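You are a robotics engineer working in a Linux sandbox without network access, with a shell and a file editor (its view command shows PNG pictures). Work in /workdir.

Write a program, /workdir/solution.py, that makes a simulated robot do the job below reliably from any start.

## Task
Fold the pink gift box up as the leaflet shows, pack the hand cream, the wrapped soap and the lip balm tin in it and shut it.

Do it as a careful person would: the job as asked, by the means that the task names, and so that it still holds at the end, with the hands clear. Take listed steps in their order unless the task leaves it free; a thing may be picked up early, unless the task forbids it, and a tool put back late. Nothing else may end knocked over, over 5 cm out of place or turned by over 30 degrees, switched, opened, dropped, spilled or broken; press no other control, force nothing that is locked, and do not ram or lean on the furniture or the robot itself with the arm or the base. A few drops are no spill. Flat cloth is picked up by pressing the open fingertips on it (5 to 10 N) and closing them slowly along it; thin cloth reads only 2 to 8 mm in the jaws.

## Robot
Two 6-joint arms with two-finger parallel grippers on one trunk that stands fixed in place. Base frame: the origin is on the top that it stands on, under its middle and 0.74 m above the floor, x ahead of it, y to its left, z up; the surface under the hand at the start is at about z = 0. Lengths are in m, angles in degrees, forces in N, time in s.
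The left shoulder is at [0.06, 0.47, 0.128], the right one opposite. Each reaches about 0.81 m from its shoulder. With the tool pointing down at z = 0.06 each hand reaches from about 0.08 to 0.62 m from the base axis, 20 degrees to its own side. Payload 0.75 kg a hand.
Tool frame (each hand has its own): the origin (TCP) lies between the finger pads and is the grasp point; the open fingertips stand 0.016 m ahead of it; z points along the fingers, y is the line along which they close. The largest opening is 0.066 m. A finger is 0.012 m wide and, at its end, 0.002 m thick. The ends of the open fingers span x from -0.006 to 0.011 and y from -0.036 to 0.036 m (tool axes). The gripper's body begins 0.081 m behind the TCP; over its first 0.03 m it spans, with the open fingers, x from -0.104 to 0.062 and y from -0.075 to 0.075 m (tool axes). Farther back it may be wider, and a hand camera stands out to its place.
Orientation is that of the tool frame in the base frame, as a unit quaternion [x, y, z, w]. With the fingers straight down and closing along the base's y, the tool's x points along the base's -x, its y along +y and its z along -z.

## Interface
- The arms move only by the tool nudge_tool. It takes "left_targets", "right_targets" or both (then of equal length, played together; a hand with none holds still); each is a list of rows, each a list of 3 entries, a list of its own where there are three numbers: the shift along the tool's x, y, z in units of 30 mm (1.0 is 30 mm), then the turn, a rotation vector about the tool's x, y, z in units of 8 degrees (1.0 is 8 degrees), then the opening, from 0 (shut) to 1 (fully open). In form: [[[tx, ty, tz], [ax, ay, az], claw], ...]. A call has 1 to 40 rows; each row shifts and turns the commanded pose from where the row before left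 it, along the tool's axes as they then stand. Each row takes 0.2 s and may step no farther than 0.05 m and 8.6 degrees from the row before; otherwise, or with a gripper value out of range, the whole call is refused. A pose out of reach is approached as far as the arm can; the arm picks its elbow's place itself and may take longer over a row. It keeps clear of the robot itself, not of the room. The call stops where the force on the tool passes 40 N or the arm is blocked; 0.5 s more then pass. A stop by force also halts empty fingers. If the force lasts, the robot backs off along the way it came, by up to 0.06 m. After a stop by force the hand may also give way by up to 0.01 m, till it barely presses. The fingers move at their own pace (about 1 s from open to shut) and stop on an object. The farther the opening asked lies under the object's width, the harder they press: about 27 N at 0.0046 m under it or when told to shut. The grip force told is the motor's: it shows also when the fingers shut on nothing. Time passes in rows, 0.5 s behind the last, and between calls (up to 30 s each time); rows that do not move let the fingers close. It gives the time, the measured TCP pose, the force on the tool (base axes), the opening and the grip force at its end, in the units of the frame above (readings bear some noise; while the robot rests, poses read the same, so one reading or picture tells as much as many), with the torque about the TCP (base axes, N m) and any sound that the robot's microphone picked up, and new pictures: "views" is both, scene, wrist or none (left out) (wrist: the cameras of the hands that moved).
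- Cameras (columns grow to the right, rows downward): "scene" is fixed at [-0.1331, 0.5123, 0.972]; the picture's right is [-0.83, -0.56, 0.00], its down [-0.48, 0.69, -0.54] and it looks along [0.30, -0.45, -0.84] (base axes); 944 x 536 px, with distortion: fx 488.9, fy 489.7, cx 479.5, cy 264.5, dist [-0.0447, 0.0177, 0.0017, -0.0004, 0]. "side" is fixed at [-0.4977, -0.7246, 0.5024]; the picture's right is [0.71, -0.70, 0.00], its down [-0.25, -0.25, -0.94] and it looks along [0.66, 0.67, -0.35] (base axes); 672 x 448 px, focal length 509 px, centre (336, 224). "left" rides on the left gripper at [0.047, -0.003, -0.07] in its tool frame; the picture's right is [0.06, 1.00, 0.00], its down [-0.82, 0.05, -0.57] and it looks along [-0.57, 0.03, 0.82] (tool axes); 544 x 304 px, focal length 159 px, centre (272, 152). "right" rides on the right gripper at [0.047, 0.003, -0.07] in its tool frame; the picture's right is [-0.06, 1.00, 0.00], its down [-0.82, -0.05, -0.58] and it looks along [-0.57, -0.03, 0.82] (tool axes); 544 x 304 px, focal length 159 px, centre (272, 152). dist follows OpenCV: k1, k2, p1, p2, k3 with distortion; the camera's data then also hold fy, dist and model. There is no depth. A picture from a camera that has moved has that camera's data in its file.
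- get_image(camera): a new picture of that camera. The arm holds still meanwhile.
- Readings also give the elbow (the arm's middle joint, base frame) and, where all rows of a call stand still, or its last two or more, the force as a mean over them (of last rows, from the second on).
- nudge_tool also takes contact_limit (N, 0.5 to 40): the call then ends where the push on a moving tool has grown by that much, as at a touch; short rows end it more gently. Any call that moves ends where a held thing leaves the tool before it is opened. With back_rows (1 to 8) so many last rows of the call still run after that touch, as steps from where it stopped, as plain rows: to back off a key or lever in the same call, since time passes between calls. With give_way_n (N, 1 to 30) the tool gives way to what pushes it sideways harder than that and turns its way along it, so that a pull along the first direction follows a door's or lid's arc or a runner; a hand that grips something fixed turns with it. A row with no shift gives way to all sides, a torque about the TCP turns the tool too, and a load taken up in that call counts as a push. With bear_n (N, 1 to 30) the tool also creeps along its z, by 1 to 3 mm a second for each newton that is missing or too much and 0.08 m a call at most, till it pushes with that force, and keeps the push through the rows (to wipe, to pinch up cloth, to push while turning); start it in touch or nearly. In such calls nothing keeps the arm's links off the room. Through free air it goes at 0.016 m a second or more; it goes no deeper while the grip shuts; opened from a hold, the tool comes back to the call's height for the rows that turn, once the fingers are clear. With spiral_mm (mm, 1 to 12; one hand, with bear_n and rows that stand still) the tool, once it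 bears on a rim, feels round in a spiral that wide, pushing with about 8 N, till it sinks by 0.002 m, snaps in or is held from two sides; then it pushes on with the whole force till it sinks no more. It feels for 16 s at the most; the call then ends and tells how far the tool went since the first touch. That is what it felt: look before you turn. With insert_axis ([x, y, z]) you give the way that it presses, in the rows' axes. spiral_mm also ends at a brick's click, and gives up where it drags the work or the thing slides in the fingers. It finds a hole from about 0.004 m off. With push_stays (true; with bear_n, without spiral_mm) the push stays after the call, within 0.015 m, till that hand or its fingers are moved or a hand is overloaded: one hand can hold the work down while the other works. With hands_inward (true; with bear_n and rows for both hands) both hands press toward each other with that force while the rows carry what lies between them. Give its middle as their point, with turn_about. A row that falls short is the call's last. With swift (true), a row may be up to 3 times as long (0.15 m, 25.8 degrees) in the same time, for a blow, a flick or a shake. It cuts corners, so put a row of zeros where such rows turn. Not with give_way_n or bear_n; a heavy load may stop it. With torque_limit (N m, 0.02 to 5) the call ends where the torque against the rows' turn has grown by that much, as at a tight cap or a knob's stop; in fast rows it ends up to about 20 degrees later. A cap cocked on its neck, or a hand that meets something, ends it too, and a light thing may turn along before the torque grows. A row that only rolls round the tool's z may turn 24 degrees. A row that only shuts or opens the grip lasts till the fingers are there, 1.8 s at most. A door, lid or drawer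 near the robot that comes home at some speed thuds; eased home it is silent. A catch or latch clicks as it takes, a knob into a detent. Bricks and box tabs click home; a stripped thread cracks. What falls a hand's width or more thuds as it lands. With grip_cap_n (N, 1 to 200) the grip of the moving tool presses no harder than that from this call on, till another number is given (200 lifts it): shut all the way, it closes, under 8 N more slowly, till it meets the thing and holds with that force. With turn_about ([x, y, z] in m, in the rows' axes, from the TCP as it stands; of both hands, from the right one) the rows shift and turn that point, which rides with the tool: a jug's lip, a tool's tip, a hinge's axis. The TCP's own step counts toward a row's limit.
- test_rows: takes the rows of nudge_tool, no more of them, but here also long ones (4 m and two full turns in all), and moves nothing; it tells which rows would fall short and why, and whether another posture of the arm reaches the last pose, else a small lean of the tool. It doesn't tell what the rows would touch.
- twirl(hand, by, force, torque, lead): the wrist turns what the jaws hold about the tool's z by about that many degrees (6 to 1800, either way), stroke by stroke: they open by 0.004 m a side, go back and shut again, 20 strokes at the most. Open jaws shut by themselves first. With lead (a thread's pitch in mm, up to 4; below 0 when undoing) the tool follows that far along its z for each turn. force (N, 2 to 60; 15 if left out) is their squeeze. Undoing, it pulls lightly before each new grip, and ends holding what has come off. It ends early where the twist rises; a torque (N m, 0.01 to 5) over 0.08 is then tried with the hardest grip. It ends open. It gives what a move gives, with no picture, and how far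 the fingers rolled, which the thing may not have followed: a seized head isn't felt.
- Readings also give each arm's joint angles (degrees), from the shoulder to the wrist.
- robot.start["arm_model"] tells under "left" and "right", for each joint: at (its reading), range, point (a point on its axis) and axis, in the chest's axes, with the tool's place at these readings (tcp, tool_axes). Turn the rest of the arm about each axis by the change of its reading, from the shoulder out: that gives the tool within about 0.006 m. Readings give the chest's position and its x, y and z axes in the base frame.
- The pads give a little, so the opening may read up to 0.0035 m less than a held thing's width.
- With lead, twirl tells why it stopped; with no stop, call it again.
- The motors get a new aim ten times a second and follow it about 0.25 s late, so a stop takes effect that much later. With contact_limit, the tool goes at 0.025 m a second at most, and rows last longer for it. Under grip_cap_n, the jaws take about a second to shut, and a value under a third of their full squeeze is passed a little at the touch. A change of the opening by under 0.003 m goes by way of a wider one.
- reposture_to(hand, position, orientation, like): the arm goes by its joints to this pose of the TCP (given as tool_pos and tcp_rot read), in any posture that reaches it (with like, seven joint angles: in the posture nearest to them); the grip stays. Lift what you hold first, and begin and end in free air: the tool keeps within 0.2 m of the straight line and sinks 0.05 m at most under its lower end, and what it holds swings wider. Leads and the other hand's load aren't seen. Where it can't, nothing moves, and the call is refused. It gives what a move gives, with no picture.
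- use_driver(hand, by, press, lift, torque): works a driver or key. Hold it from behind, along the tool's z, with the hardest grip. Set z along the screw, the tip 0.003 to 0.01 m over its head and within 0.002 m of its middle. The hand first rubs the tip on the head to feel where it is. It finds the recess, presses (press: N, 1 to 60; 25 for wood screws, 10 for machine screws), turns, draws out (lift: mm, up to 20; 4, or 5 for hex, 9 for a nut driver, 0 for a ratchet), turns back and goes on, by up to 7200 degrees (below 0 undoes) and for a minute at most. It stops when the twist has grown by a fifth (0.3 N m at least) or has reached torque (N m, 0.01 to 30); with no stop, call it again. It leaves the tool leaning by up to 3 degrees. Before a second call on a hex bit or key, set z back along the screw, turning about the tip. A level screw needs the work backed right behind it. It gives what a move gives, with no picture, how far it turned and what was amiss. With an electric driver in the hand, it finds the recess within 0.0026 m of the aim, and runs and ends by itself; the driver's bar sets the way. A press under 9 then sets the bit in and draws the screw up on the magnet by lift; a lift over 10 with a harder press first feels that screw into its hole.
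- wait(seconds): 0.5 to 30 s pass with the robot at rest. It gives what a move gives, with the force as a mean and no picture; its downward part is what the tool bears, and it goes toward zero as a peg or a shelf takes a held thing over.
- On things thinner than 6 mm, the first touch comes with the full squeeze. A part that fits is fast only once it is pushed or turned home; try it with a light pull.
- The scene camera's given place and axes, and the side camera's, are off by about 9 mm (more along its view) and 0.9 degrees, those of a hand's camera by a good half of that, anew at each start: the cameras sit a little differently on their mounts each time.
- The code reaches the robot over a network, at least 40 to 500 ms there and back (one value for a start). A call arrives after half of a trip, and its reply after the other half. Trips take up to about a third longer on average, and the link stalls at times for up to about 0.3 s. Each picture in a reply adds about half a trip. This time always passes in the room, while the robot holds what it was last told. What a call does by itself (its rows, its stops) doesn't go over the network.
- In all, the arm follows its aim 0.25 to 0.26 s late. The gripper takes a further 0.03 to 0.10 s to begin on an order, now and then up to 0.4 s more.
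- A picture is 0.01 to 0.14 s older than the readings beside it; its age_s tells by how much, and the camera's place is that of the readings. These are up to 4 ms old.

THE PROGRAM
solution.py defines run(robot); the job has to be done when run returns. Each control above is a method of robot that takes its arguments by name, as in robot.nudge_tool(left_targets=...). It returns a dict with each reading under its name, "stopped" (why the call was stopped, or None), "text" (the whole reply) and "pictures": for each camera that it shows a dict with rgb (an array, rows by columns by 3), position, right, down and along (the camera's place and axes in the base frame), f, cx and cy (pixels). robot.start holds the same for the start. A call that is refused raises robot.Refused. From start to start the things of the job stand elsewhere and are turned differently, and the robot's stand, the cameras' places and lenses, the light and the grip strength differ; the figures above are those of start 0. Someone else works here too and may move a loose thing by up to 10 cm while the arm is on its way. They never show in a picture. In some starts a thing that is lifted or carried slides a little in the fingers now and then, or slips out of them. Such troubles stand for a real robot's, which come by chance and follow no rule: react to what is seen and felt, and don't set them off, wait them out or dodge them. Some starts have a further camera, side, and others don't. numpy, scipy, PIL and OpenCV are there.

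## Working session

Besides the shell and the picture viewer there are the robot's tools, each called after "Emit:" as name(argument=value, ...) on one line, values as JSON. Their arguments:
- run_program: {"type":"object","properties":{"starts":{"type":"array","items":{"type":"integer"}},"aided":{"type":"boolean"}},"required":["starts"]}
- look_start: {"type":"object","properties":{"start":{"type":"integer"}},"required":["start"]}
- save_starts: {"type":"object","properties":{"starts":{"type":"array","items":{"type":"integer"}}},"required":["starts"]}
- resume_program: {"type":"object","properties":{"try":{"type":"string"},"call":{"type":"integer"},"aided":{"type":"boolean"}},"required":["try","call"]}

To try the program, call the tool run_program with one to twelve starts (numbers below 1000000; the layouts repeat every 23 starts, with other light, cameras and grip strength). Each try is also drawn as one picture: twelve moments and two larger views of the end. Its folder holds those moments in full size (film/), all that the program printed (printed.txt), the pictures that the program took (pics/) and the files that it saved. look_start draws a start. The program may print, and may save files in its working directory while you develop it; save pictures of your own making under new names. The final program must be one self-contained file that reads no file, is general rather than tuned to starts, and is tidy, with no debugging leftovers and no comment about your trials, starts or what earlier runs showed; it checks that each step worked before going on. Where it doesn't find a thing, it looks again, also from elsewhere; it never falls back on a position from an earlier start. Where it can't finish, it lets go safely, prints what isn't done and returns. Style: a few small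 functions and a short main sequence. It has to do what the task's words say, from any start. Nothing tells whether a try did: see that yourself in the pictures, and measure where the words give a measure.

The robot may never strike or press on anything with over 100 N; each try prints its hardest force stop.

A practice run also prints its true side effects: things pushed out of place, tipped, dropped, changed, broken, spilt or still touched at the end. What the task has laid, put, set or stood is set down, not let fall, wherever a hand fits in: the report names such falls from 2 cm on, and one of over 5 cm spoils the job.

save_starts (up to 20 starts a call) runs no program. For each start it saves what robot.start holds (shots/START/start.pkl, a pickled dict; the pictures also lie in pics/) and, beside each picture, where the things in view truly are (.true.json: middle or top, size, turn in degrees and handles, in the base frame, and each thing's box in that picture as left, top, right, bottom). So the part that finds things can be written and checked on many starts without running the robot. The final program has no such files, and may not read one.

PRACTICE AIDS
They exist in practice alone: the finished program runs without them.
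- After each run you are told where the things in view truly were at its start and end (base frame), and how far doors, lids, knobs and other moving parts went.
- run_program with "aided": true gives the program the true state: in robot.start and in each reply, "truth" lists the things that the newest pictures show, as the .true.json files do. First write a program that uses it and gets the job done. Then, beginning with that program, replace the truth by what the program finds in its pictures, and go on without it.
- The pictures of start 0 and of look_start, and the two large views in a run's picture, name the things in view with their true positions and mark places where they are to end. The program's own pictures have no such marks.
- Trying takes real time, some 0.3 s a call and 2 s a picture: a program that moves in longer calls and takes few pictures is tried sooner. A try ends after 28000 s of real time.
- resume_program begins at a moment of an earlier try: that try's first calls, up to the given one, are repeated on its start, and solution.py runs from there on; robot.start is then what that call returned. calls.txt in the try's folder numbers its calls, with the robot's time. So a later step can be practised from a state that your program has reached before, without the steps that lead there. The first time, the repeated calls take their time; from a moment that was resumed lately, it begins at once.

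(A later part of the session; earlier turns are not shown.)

View /workdir/m0.png

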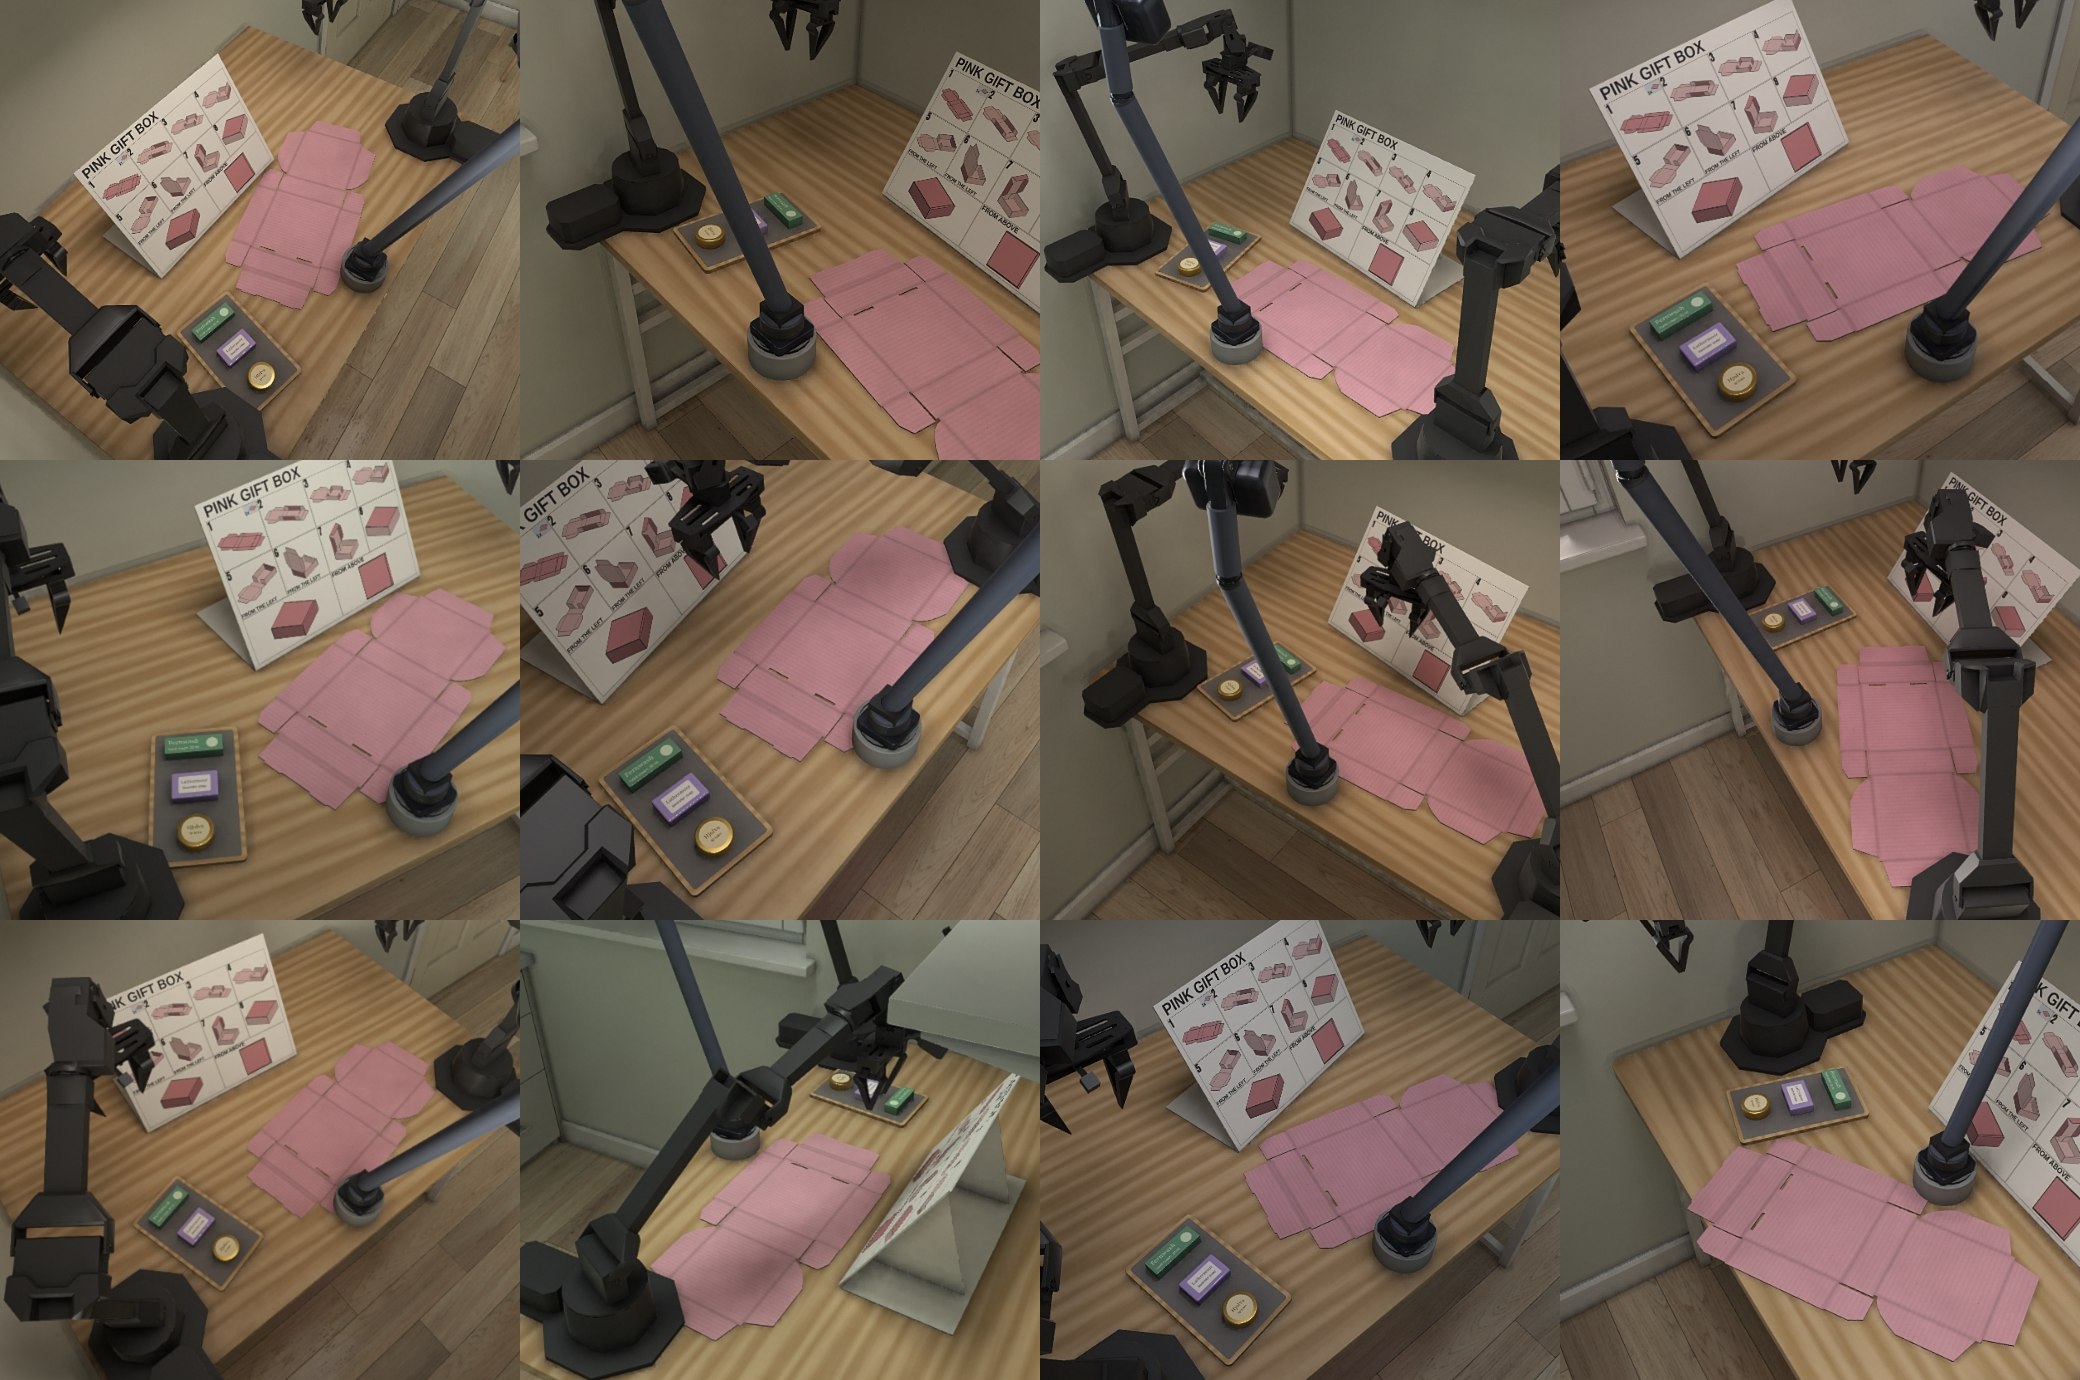

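View /workdir/m1.png

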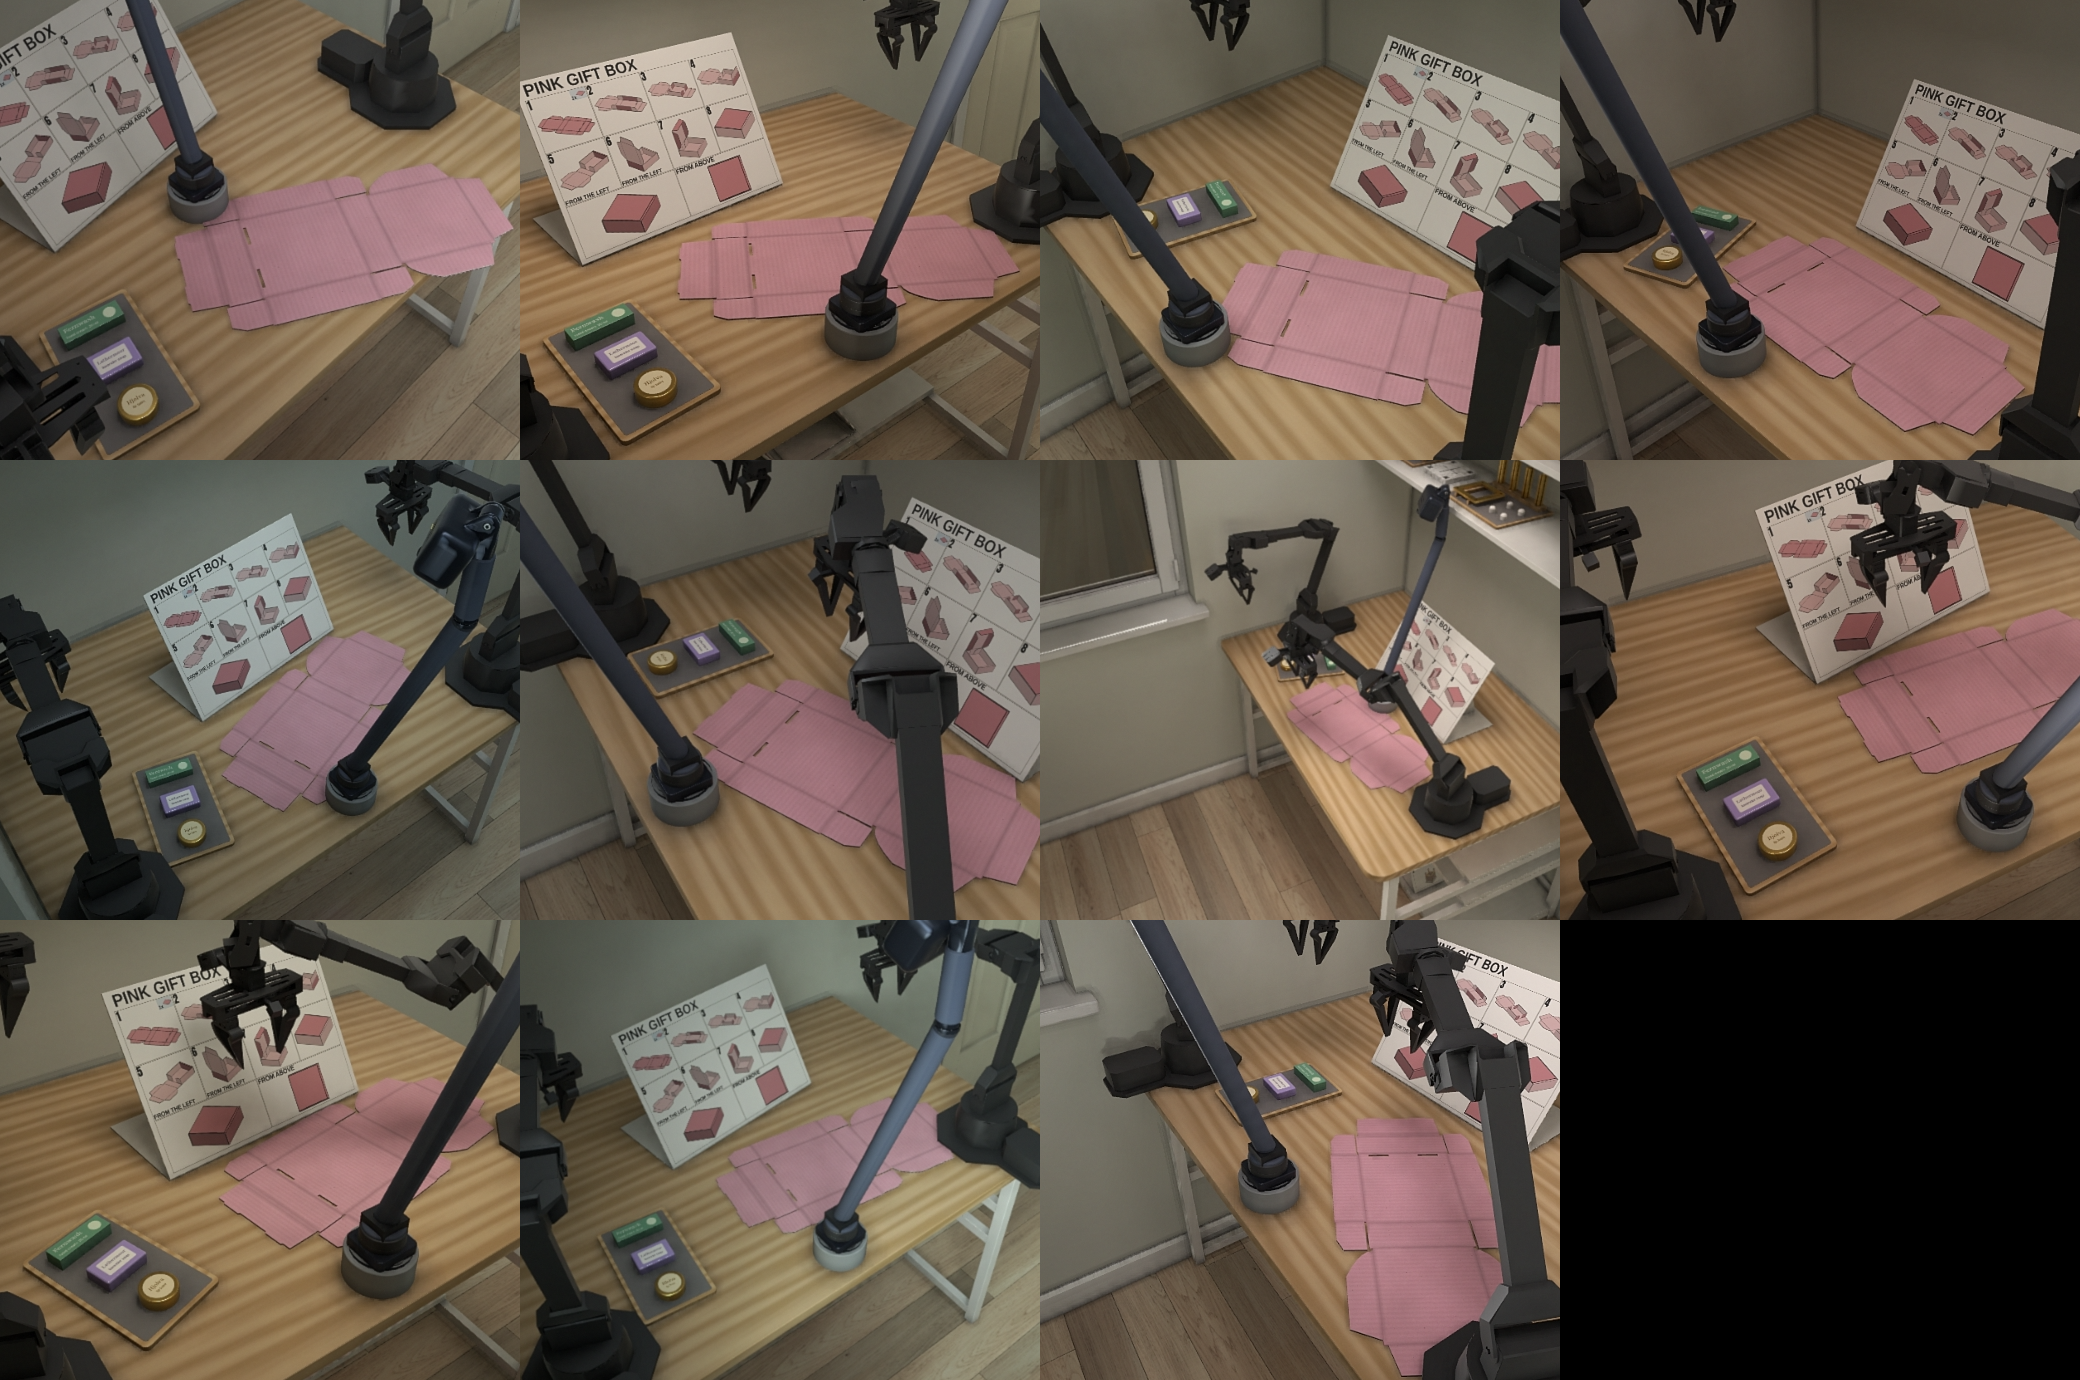

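```bash
cd /workdir; cat > lst2.py <<'E'
import json,pickle,glob,numpy as np
A={}
for s in range(23):
    T={}
    for f in glob.glob(f'shots/{s}/pics/*.true.json'):
        for t in json.load(open(f))['things']: T[t['name']]=t
    d=pickle.load(open(f'shots/{s}/start.pkl','rb'))
    print(s,d['left_tool_pos'],d['left_tcp_rot'],d['right_tool_pos'],d['right_tcp_rot'],d['chest position'],d['arm_model']['left']['point'][0],d['arm_model']['right']['point'][0], d['pictures']['scene']['rgb'].shape,d['pictures']['scene']['f'],d['pictures']['left']['f'],d['pictures']['left']['rgb'].shape)
    b=T['pink gift box inside']; c=np.array(b['top']); a=np.radians(b['yaw'])
    R=np.array([[np.cos(a),-np.sin(a),0],[np.sin(a),np.cos(a),0],[0,0,1]])
    for n,t in T.items():
        if n.startswith('pink'):
            for k in ('centre','pivot','top'):
                if k in t: A.setdefault((n,k),[]).append(R.T@(np.array(t[k])-c*[1,1,0]))
            if 'axis' in t: A.setdefault((n,'axis'),[]).append(R.T@np.array(t['axis'])/1000)
            if 'handles' in t: A.setdefault((n,'h'),[]).append(R.T@(np.array(t['handles'][0])-c*[1,1,0]))
            if 'shut_open' in t: A.setdefault((n,'so'),[]).append(np.array(t['shut_open'])/1000)
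for k in sorted(A): print(k,len(A[k]),(np.mean(A[k],0)*1000).round(1))
E
python3 lst2.py
```

```text
0 [0.4009, 0.4378, 0.2364] [0.001, 1.0, 0.0, -0.005] [0.3959, -0.4699, 0.2048] [-0.002, 1.0, -0.001, -0.004] [0.0001, -0.0001, 0.128] [0.06, 0.47, -0.048] [0.06, -0.47, -0.048] (536, 944, 3) 488.9 159.3 (304, 544, 3)
1 [0.3622, 0.3763, 0.2624] [0.001, 1.0, 0.001, -0.004] [0.3957, -0.4704, 0.2043] [-0.002, 1.0, -0.001, -0.006] [0.0001, -0.0001, 0.128] [0.06, 0.47, -0.048] [0.06, -0.47, -0.048] (536, 944, 3) 691.1 159.3 (304, 544, 3)
2 [0.2817, 0.3096, 0.3121] [0.001, 1.0, 0.003, -0.003] [0.3956, -0.4695, 0.2046] [0.001, 1.0, 0.001, -0.005] [-0.0, 0.0, 0.1279] [0.06, 0.47, -0.048] [0.06, -0.47, -0.048] (536, 944, 3) 691.1 159.3 (304, 544, 3)
3 [0.3361, 0.4634, 0.2724] [0.0, 1.0, 0.002, -0.004] [0.396, -0.4696, 0.2049] [0.0, 1.0, 0.001, -0.004] [0.0, 0.0001, 0.128] [0.06, 0.47, -0.048] [0.06, -0.47, -0.048] (536, 944, 3) 691.1 159.3 (304, 544, 3)
4 [0.3313, 0.4297, 0.2702] [0.0, 1.0, 0.002, -0.003] [0.3963, -0.4695, 0.2043] [0.001, 1.0, 0.0, -0.004] [-0.0001, -0.0, 0.128] [0.06, 0.47, -0.048] [0.06, -0.47, -0.048] (536, 944, 3) 645.5 159.3 (304, 544, 3)
5 [0.3211, 0.4802, 0.2473] [-0.001, 1.0, 0.001, -0.003] [0.2897, 0.0085, 0.2059] [-0.001, 1.0, -0.006, -0.003] [-0.0001, 0.0, 0.1279] [0.06, 0.47, -0.048] [0.06, -0.47, -0.048] (536, 944, 3) 691.1 159.3 (304, 544, 3)
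6 [0.3921, 0.4434, 0.2806] [0.0, 1.0, 0.002, -0.006] [0.2898, 0.0087, 0.2058] [-0.002, 1.0, -0.005, -0.004] [-0.0003, -0.0001, 0.1279] [0.06, 0.47, -0.048] [0.06, -0.47, -0.048] (536, 944, 3) 691.1 159.3 (304, 544, 3)
7 [0.3171, 0.3249, 0.2932] [0.001, 1.0, 0.002, -0.003] [0.2898, -0.0018, 0.2057] [-0.001, 1.0, -0.006, -0.003] [-0.0, 0.0, 0.1279] [0.06, 0.47, -0.048] [0.06, -0.47, -0.048] (536, 944, 3) 496.1 159.3 (304, 544, 3)
8 [0.2847, 0.3071, 0.3376] [0.0, 1.0, 0.003, -0.003] [0.3958, -0.4697, 0.2046] [0.001, 1.0, 0.001, -0.005] [0.0, 0.0001, 0.1281] [0.06, 0.47, -0.048] [0.06, -0.47, -0.048] (536, 944, 3) 485.3 159.3 (304, 544, 3)
9 [0.312, 0.4865, 0.2552] [-0.001, 1.0, 0.002, -0.003] [0.2902, 0.0093, 0.2059] [-0.002, 1.0, -0.005, -0.003] [-0.0, -0.0001, 0.1279] [0.06, 0.47, -0.048] [0.06, -0.47, -0.048] (536, 944, 3) 691.1 159.3 (304, 544, 3)
10 [0.2648, 0.3248, 0.3309] [0.0, 1.0, 0.004, -0.003] [0.396, -0.4695, 0.2048] [-0.002, 1.0, 0.001, -0.004] [-0.0001, 0.0, 0.1282] [0.06, 0.47, -0.048] [0.06, -0.47, -0.048] (536, 944, 3) 591.8 159.3 (304, 544, 3)
11 [0.3957, 0.4695, 0.204] [0.003, 1.0, 0.001, -0.005] [0.2665, -0.3733, 0.3218] [0.0, 1.0, -0.003, -0.004] [-0.0002, -0.0, 0.1279] [0.06, 0.47, -0.048] [0.06, -0.47, -0.048] (536, 944, 3) 691.1 159.3 (304, 544, 3)
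12 [0.3961, 0.4696, 0.2471] [-0.001, 1.0, 0.001, -0.005] [0.3559, -0.4486, 0.2517] [0.0, 1.0, -0.002, -0.004] [0.0001, 0.0001, 0.1279] [0.06, 0.47, -0.048] [0.06, -0.47, -0.048] (536, 944, 3) 684.9 159.3 (304, 544, 3)
13 [0.3025, 0.4313, 0.2719] [0.001, 1.0, 0.002, -0.003] [0.3959, -0.4696, 0.2052] [0.001, 1.0, 0.001, -0.004] [-0.0001, 0.0, 0.1279] [0.06, 0.47, -0.048] [0.06, -0.47, -0.048] (536, 944, 3) 691.1 159.3 (304, 544, 3)
14 [0.3575, 0.441, 0.231] [0.001, 1.0, 0.0, -0.003] [0.3959, -0.4692, 0.2044] [-0.002, 1.0, 0.001, -0.005] [-0.0, -0.0, 0.1281] [0.06, 0.47, -0.048] [0.06, -0.47, -0.048] (536, 944, 3) 688.9 159.3 (304, 544, 3)
15 [0.3194, 0.4449, 0.3367] [0.0, 1.0, 0.002, -0.004] [0.396, -0.4702, 0.2047] [-0.003, 1.0, -0.001, -0.005] [-0.0001, 0.0, 0.1281] [0.06, 0.47, -0.048] [0.06, -0.47, -0.048] (536, 944, 3) 682.0 159.3 (304, 544, 3)
16 [0.3768, 0.4282, 0.2378] [0.0, 1.0, 0.0, -0.004] [0.3956, -0.4693, 0.2042] [0.001, 1.0, 0.0, -0.006] [0.0, 0.0, 0.128] [0.06, 0.47, -0.048] [0.06, -0.47, -0.048] (536, 944, 3) 691.1 159.3 (304, 544, 3)
17 [0.2959, 0.3613, 0.261] [0.0, 1.0, 0.002, -0.003] [0.289, 0.0138, 0.2053] [-0.001, 1.0, -0.007, -0.003] [-0.0002, -0.0001, 0.1281] [0.06, 0.47, -0.048] [0.06, -0.47, -0.048] (536, 944, 3) 681.7 159.3 (304, 544, 3)
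18 [0.2903, -0.0073, 0.2051] [0.0, 1.0, 0.007, -0.004] [0.3006, -0.4544, 0.251] [-0.001, 1.0, -0.002, -0.003] [0.0002, -0.0001, 0.1281] [0.06, 0.47, -0.048] [0.06, -0.47, -0.048] (536, 944, 3) 691.1 159.3 (304, 544, 3)
19 [0.3845, 0.4056, 0.2725] [0.0, 1.0, 0.001, -0.005] [0.2897, -0.0044, 0.2055] [-0.001, 1.0, -0.007, -0.004] [0.0001, -0.0, 0.1279] [0.06, 0.47, -0.048] [0.06, -0.47, -0.048] (536, 944, 3) 691.1 159.3 (304, 544, 3)
20 [0.3336, 0.3604, 0.3234] [0.0, 1.0, 0.002, -0.003] [0.2898, 0.0067, 0.2058] [-0.001, 1.0, -0.007, -0.003] [0.0, 0.0001, 0.128] [0.06, 0.47, -0.048] [0.06, -0.47, -0.048] (536, 944, 3) 691.1 159.3 (304, 544, 3)
21 [0.3442, 0.3702, 0.2732] [0.0, 1.0, 0.002, -0.004] [0.3956, -0.4703, 0.2051] [-0.002, 1.0, -0.001, -0.004] [0.0001, -0.0001, 0.128] [0.06, 0.47, -0.048] [0.06, -0.47, -0.048] (536, 944, 3) 691.1 159.3 (304, 544, 3)
22 [0.2968, 0.3413, 0.2544] [-0.001, 1.0, 0.002, -0.002] [0.2893, 0.0111, 0.2057] [-0.002, 1.0, -0.006, -0.004] [0.0, 0.0001, 0.1278] [0.06, 0.47, -0.048] [0.06, -0.47, -0.048] (536, 944, 3) 554.1 159.3 (304, 544, 3)
('pink gift box', 'centre') 23 [-0.1 -1.7  2. ]
('pink gift box back wall', 'axis') 19 [ 1. -0.  0.]
('pink gift box back wall', 'centre') 19 [ -0.2 110.4   2. ]
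('pink gift box back wall', 'pivot') 19 [-0.1 85.   2. ]
('pink gift box back wall', 'so') 19 [90.  0.]
('pink gift box front wall', 'axis') 12 [-1.  0.  0.]
('pink gift box front wall', 'centre') 12 [-1.00e-01 -1.14e+02  2.00e+00]
('pink gift box front wall', 'pivot') 12 [ -0.1 -88.2   2. ]
('pink gift box front wall', 'so') 12 [90.  0.]
('pink gift box inner wall', 'axis') 17 [-1.  0.  0.]
('pink gift box inner wall', 'centre') 17 [  -0.3 -171.3    2. ]
('pink gift box inner wall', 'h') 17 [  -0.2 -188.2    2. ]
('pink gift box inner wall', 'pivot') 17 [  -0.2 -146.     2. ]
('pink gift box inner wall', 'so') 17 [90.  0.]
('pink gift box inside', 'top') 23 [0. 0. 3.]
('pink gift box left back ear', 'axis') 20 [ 1. -0.  0.]
('pink gift box left back ear', 'centre') 20 [-107.   110.2    2. ]
('pink gift box left back ear', 'h') 20 [-96.6 132.    2. ]
('pink gift box left back ear', 'pivot') 20 [-107.7   81.6    2. ]
('pink gift box left back ear', 'so') 20 [90.  0.]
('pink gift box left front ear', 'axis') 16 [-1.  0.  0.]
('pink gift box left front ear', 'centre') 16 [-107.2 -114.1    2. ]
('pink gift box left front ear', 'h') 16 [ -97.  -136.8    2. ]
('pink gift box left front ear', 'pivot') 16 [-108.   -84.8    2. ]
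('pink gift box left front ear', 'so') 16 [90.  0.]
('pink gift box left lid wing', 'axis') 14 [0. 1. 0.]
('pink gift box left lid wing', 'centre') 14 [-96.9 220.8   2. ]
('pink gift box left lid wing', 'h') 14 [-112.1  232.6    2. ]
('pink gift box left lid wing', 'pivot') 14 [-77.  217.6   2. ]
('pink gift box left lid wing', 'so') 14 [90.  0.]
('pink gift box left side', 'axis') 13 [0. 1. 0.]
('pink gift box left side', 'centre') 13 [-107.3   -1.6    2. ]
('pink gift box left side', 'pivot') 13 [-81.6  -1.6   2. ]
('pink gift box left side', 'so') 13 [90.  0.]
('pink gift box lid', 'axis') 13 [ 1. -0.  0.]
('pink gift box lid', 'centre') 13 [2.000e-01 2.175e+02 2.000e+00]
('pink gift box lid', 'pivot') 13 [1.000e-01 1.359e+02 2.000e+00]
('pink gift box lid', 'so') 13 [90.  0.]
('pink gift box lid flap', 'axis') 12 [ 1. -0.  0.]
('pink gift box lid flap', 'centre') 12 [ -0.  320.1   2. ]
('pink gift box lid flap', 'h') 12 [1.000e-01 3.338e+02 2.000e+00]
('pink gift box lid flap', 'pivot') 12 [-1.00e-01  2.99e+02  2.00e+00]
('pink gift box lid flap', 'so') 12 [90.  0.]
('pink gift box right back ear', 'axis') 8 [ 1. -0.  0.]
('pink gift box right back ear', 'centre') 8 [106.8 110.2   2. ]
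('pink gift box right back ear', 'h') 8 [102.6 132.2   2. ]
('pink gift box right back ear', 'pivot') 8 [107.5  81.6   2. ]
('pink gift box right back ear', 'so') 8 [90.  0.]
('pink gift box right front ear', 'axis') 12 [-1.  0.  0.]
('pink gift box right front ear', 'centre') 12 [ 106.9 -114.5    2. ]
('pink gift box right front ear', 'h') 12 [ 102.5 -137.1    2. ]
('pink gift box right front ear', 'pivot') 12 [107.7 -85.    2. ]
('pink gift box right front ear', 'so') 12 [90.  0.]
('pink gift box right lid wing', 'axis') 13 [-0. -1.  0.]
('pink gift box right lid wing', 'centre') 13 [ 96.9 220.8   2. ]
('pink gift box right lid wing', 'h') 13 [112.3 232.5   2. ]
('pink gift box right lid wing', 'pivot') 13 [ 77.2 217.5   2. ]
('pink gift box right lid wing', 'so') 13 [90.  0.]
('pink gift box right side', 'axis') 9 [-0. -1.  0.]
('pink gift box right side', 'centre') 9 [107.2  -1.7   2. ]
('pink gift box right side', 'pivot') 9 [81.4 -1.7  2. ]
('pink gift box right side', 'so') 9 [90.  0.]
('pink gift box wall top', 'axis') 14 [-1.  0.  0.]
('pink gift box wall top', 'centre') 14 [  -0.3 -142.9    2. ]
('pink gift box wall top', 'pivot') 14 [  -0.3 -139.1    2. ]
('pink gift box wall top', 'so') 14 [90.  0.]
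```

```bash
cd /workdir; cat > leaf.py <<'E'
import cv2,numpy as np
# super-resolve the leaflet from many starts
ref=cv2.imread('shots/13/pics/000_scene.png')
cv2.imwrite('t.png',cv2.resize(ref[50:330,170:490],None,fx=4,fy=4,interpolation=cv2.INTER_CUBIC))
E
python3 leaf.py
```

```text
(no output)
```

View /workdir/t.png

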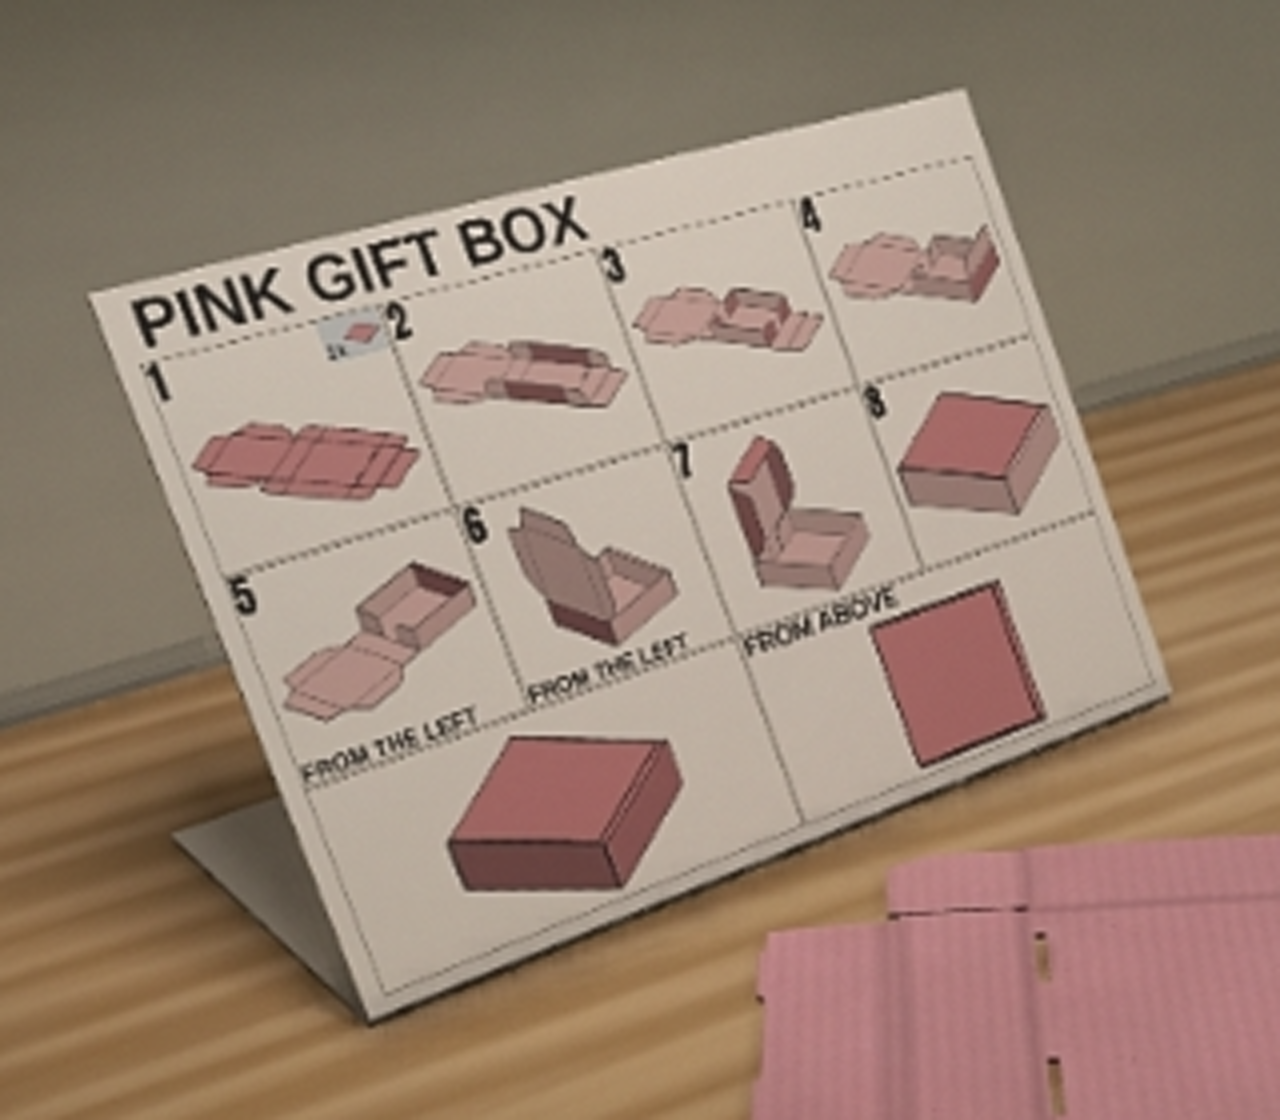

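```bash
cd /workdir; cat > solution.py <<'E'
import numpy as np, os, time
def run(robot):
    print(os.getcwd(), os.listdir('.'))
    def show(r,h='left'):
        print(r['time'],r[h+'_tool_pos'],r[h+'_tcp_rot'],r[h+'_wrist_force'],r[h+'_grip_width'],r['stopped'])
    show(robot.start)
    Z=[[0,0,0],[0,0,0],1]
    r=robot.nudge_tool(left_targets=[Z]); print(r['text']); print(list(r))
    for i in range(3): show(robot.nudge_tool(left_targets=[Z]))
    show(robot.nudge_tool(left_targets=[[[0.5,-1,0],[0,0,0],1]]*10))
    for i in range(2): show(robot.nudge_tool(left_targets=[Z]))
    for i in range(6): show(robot.nudge_tool(left_targets=[[[0.0333,0,0],[0,0,0],1]]))
    for i in range(6): show(robot.nudge_tool(left_targets=[[[-0.0333,0,0],[0,0,0],1]]))
    for i in range(6): show(robot.nudge_tool(left_targets=[[[0,0,0.0667],[0,0,0],1]]))
    for i in range(6): show(robot.nudge_tool(left_targets=[[[0,0,-0.0667],[0,0,0],1]]))
    t=time.time()
    r=robot.nudge_tool(left_targets=[[[0,-0.3,0.3],[0,0,0],0]]*10,views='both'); print(r['text'],time.time()-t); print(list(r)); print(r.get('truth'))
    r=robot.test_rows(left_targets=[[[0,-10,0.3],[0,0,0],0]]); print(r)
    t=time.time()
    r=robot.get_image(camera='left'); print(r['text'],list(r),time.time()-t)
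    print({k:v for k,v in r['pictures']['left'].items() if k!='rgb'})
E
```

```text
(no output)
```

Emit:
run_program(starts=[3], aided=true)

```text
start 3: the program ran to its end; ended at 40 s after 34 calls; force stops 0; side effects: none; picture: runs/003_start3/film.png
truly, at the start (base frame, m): pink gift box middle [0.22, -0.022, 0.002], turned 173.0 degrees; hand cream middle [0.258, 0.283, 0.019], turned -84.0 degrees; pink gift box inside top [0.22, -0.023, 0.003], turned 173.0 degrees; wrapped soap middle [0.185, 0.275, 0.019], turned -84.0 degrees; lip balm tin middle [0.11, 0.268, 0.019], turned -84.0 degrees; pink gift box left lid wing middle [0.288, -0.255, 0.002], turned to 0.0 degrees (shut 90.0, open 0.0); pink gift box lid flap middle [0.18, -0.341, 0.002], turned to 0.0 degrees (shut 90.0, open 0.0); gift goods board middle [0.183, 0.275, 0.005], turned -84.0 degrees; pink gift box lid middle [0.192, -0.239, 0.002], turned to 0.0 degrees (shut 90.0, open 0.0); pink gift box left back ear middle [0.312, -0.146, 0.002], turned to 0.0 degrees (shut 90.0, open 0.0); pink gift box inner wall middle [0.241, 0.147, 0.002], turned to -0.0 degrees (shut 90.0, open 0.0); pink gift box right lid wing middle [0.096, -0.231, 0.002], turned to 0.0 degrees (shut 90.0, open 0.0); pink gift box back wall middle [0.206, -0.133, 0.002], turned to -0.0 degrees (shut 90.0, open 0.0)
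truly, at the end (base frame, m): pink gift box middle [0.22, -0.022, 0.002], turned 173.0 degrees; hand cream middle [0.258, 0.283, 0.019], turned -84.0 degrees; pink gift box inside top [0.22, -0.023, 0.003], turned 173.0 degrees; wrapped soap middle [0.185, 0.275, 0.019], turned -84.0 degrees; lip balm tin middle [0.11, 0.268, 0.019], turned -84.0 degrees; pink gift box front wall middle [0.234, 0.09, 0.002], turned to -0.0 degrees (shut 90.0, open 0.0); pink gift box wall top middle [0.237, 0.118, 0.002], turned to -0.0 degrees (shut 90.0, open 0.0); pink gift box right front ear middle [0.128, 0.103, 0.002], turned to -0.0 degrees (shut 90.0, open 0.0); pink gift box inner wall middle [0.241, 0.147, 0.002], turned to -0.0 degrees (shut 90.0, open 0.0); pink gift box right side middle [0.113, -0.008, 0.002], turned to -0.0 degrees (shut 90.0, open 0.0); pink gift box left front ear middle [0.34, 0.077, 0.002], turned to -0.0 degrees (shut 90.0, open 0.0); pink gift box left side middle [0.326, -0.035, 0.002], turned to -0.0 degrees (shut 90.0, open 0.0); gift goods board middle [0.183, 0.275, 0.005], turned -84.0 degrees; pink gift box back wall middle [0.206, -0.133, 0.002], turned to -0.0 degrees (shut 90.0, open 0.0); pink gift box right back ear middle [0.1, -0.119, 0.002], turned to 0.0 degrees (shut 90.0, open 0.0); pink gift box left back ear middle [0.312, -0.146, 0.002], turned to 0.0 degrees (shut 90.0, open 0.0)
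truly, parts that move: pink gift box left lid wing turns from 90 (shut) to 0 (open) degrees: 0 at the start, 0 to 0 on the way, 0 at the end; pink gift box lid flap turns from 90 (shut) to 0 (open) degrees: 0 at the start, 0 to 0 on the way, 0 at the end; pink gift box lid turns from 90 (shut) to 0 (open) degrees: 0 at the start, 0 to 0 on the way, 0 at the end; pink gift box left back ear turns from 90 (shut) to 0 (open) degrees: 0 at the start, 0 to 0 on the way, 0 at the end; pink gift box inner wall turns from 90 (shut) to 0 (open) degrees: -0 at the start, -0 to -0 on the way, -0 at the end; pink gift box right lid wing turns from 90 (shut) to 0 (open) degrees: 0 at the start, 0 to 0 on the way, 0 at the end; pink gift box back wall turns from 90 (shut) to 0 (open) degrees: -0 at the start, -0 to -0 on the way, -0 at the end; pink gift box wall top turns from 90 (shut) to 0 (open) degrees: -0 at the start, -0 to -0 on the way, -0 at the end
: [0.234, 0.09, 0.002], 'moves': 'turns', 'axis': [0.99, -0.12, 0.0], 'pivot': [0.231, 0.064, 0.002], 'now': -0.0, 'shut_open': [90.0, 0.0]}, {'name': 'pink gift box wall top', 'centre': [0.237, 0.118, 0.002], 'moves': 'turns', 'axis': [0.99, -0.12, 0.0], 'pivot': [0.237, 0.115, 0.002], 'now': -0.0, 'shut_open': [90.0, 0.0]}, {'name': 'pink gift box right front ear', 'centre': [0.128, 0.103, 0.002], 'handles': [[0.135, 0.125, 0.002]], 'moves': 'turns', 'axis': [0.99, -0.12, 0.0], 'pivot': [0.123, 0.074, 0.002], 'now': -0.0, 'shut_open': [90.0, 0.0]}, {'name': 'pink gift box inner wall', 'centre': [0.241, 0.147, 0.002], 'handles': [[0.243, 0.163, 0.002]], 'moves': 'turns', 'axis': [0.99, -0.12, 0.0], 'pivot': [0.238, 0.121, 0.002], 'now': -0.0, 'shut_open': [90.0, 0.0]}, {'name': 'pink gift box right side', 'centre': [0.113, -0.008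, 0.002], 'moves': 'turns', 'axis': [0.12, 0.99, 0.0], 'pivot': [0.139, -0.012, 0.002], 'now': -0.0, 'shut_open': [90.0, 0.0]}, {'name': 'pink gift box left front ear', 'centre': [0.34, 0.077, 0.002], 'handles': [[0.333, 0.1, 0.002]], 'moves': 'turns', 'axis': [0.99, -0.12, 0.0], 'pivot': [0.337, 0.047, 0.002], 'now': -0.0, 'shut_open': [90.0, 0.0]}, {'name': 'pink gift box left side', 'centre': [0.326, -0.035, 0.002], 'moves': 'turns', 'axis': [-0.12, -0.99, 0.0], 'pivot': [0.301, -0.032, 0.002], 'now': -0.0, 'shut_open': [90.0, 0.0]}, {'name': 'gift goods board', 'centre': [0.183, 0.275, 0.005], 'size': [0.14, 0.236, 0.009], 'yaw': -84.0, 'tilt': 0, 'foot_top_z': [0.0, 0.009]}, {'name': 'pink gift box back wall', 'centre': [0.206, -0.133, 0.002], 'moves': 'turns', 'axis': [-0.99, 0.12, 0.0], 'pivot': [0.209, -0.108, 0.002], 'now': -0.0, 'shut_open': [90.0, 0.0]}, {'name': 'pink gift box right back ear', 'centre': [0.1, -0.119, 0.002], 'handles': [[0.101, -0.142, 0.002]], 'moves': 'turns', 'axis': [-0.99, 0.12, 0.0], 'pivot': [0.102, -0.091, 0.002], 'now': 0.0, 'shut_open': [90.0, 0.0]}, {'name': 'pink gift box left back ear', 'centre': [0.312, -0.146, 0.002], 'handles': [[0.299, -0.167, 0.002]], 'moves': 'turns', 'axis': [-0.99, 0.12, 0.0], 'pivot': [0.316, -0.118, 0.002], 'now': 0.0, 'shut_open': [90.0, 0.0]}], 'pictures': {}}
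taken ['stopped', 'text', 'taken', 'truth', 'pictures'] 0.9869284629821777
{'position': array([0.1385, 0.0734, 0.2496]), 'right': array([-0.0612,  0.9978,  0.0218]), 'down': array([0.8158, 0.0374, 0.5772]), 'along': array([ 0.5752,  0.0531, -0.8163]), 'f': 159.3, 'cx': 272.0, 'cy': 152.0, 'age_s': 0.026}
```

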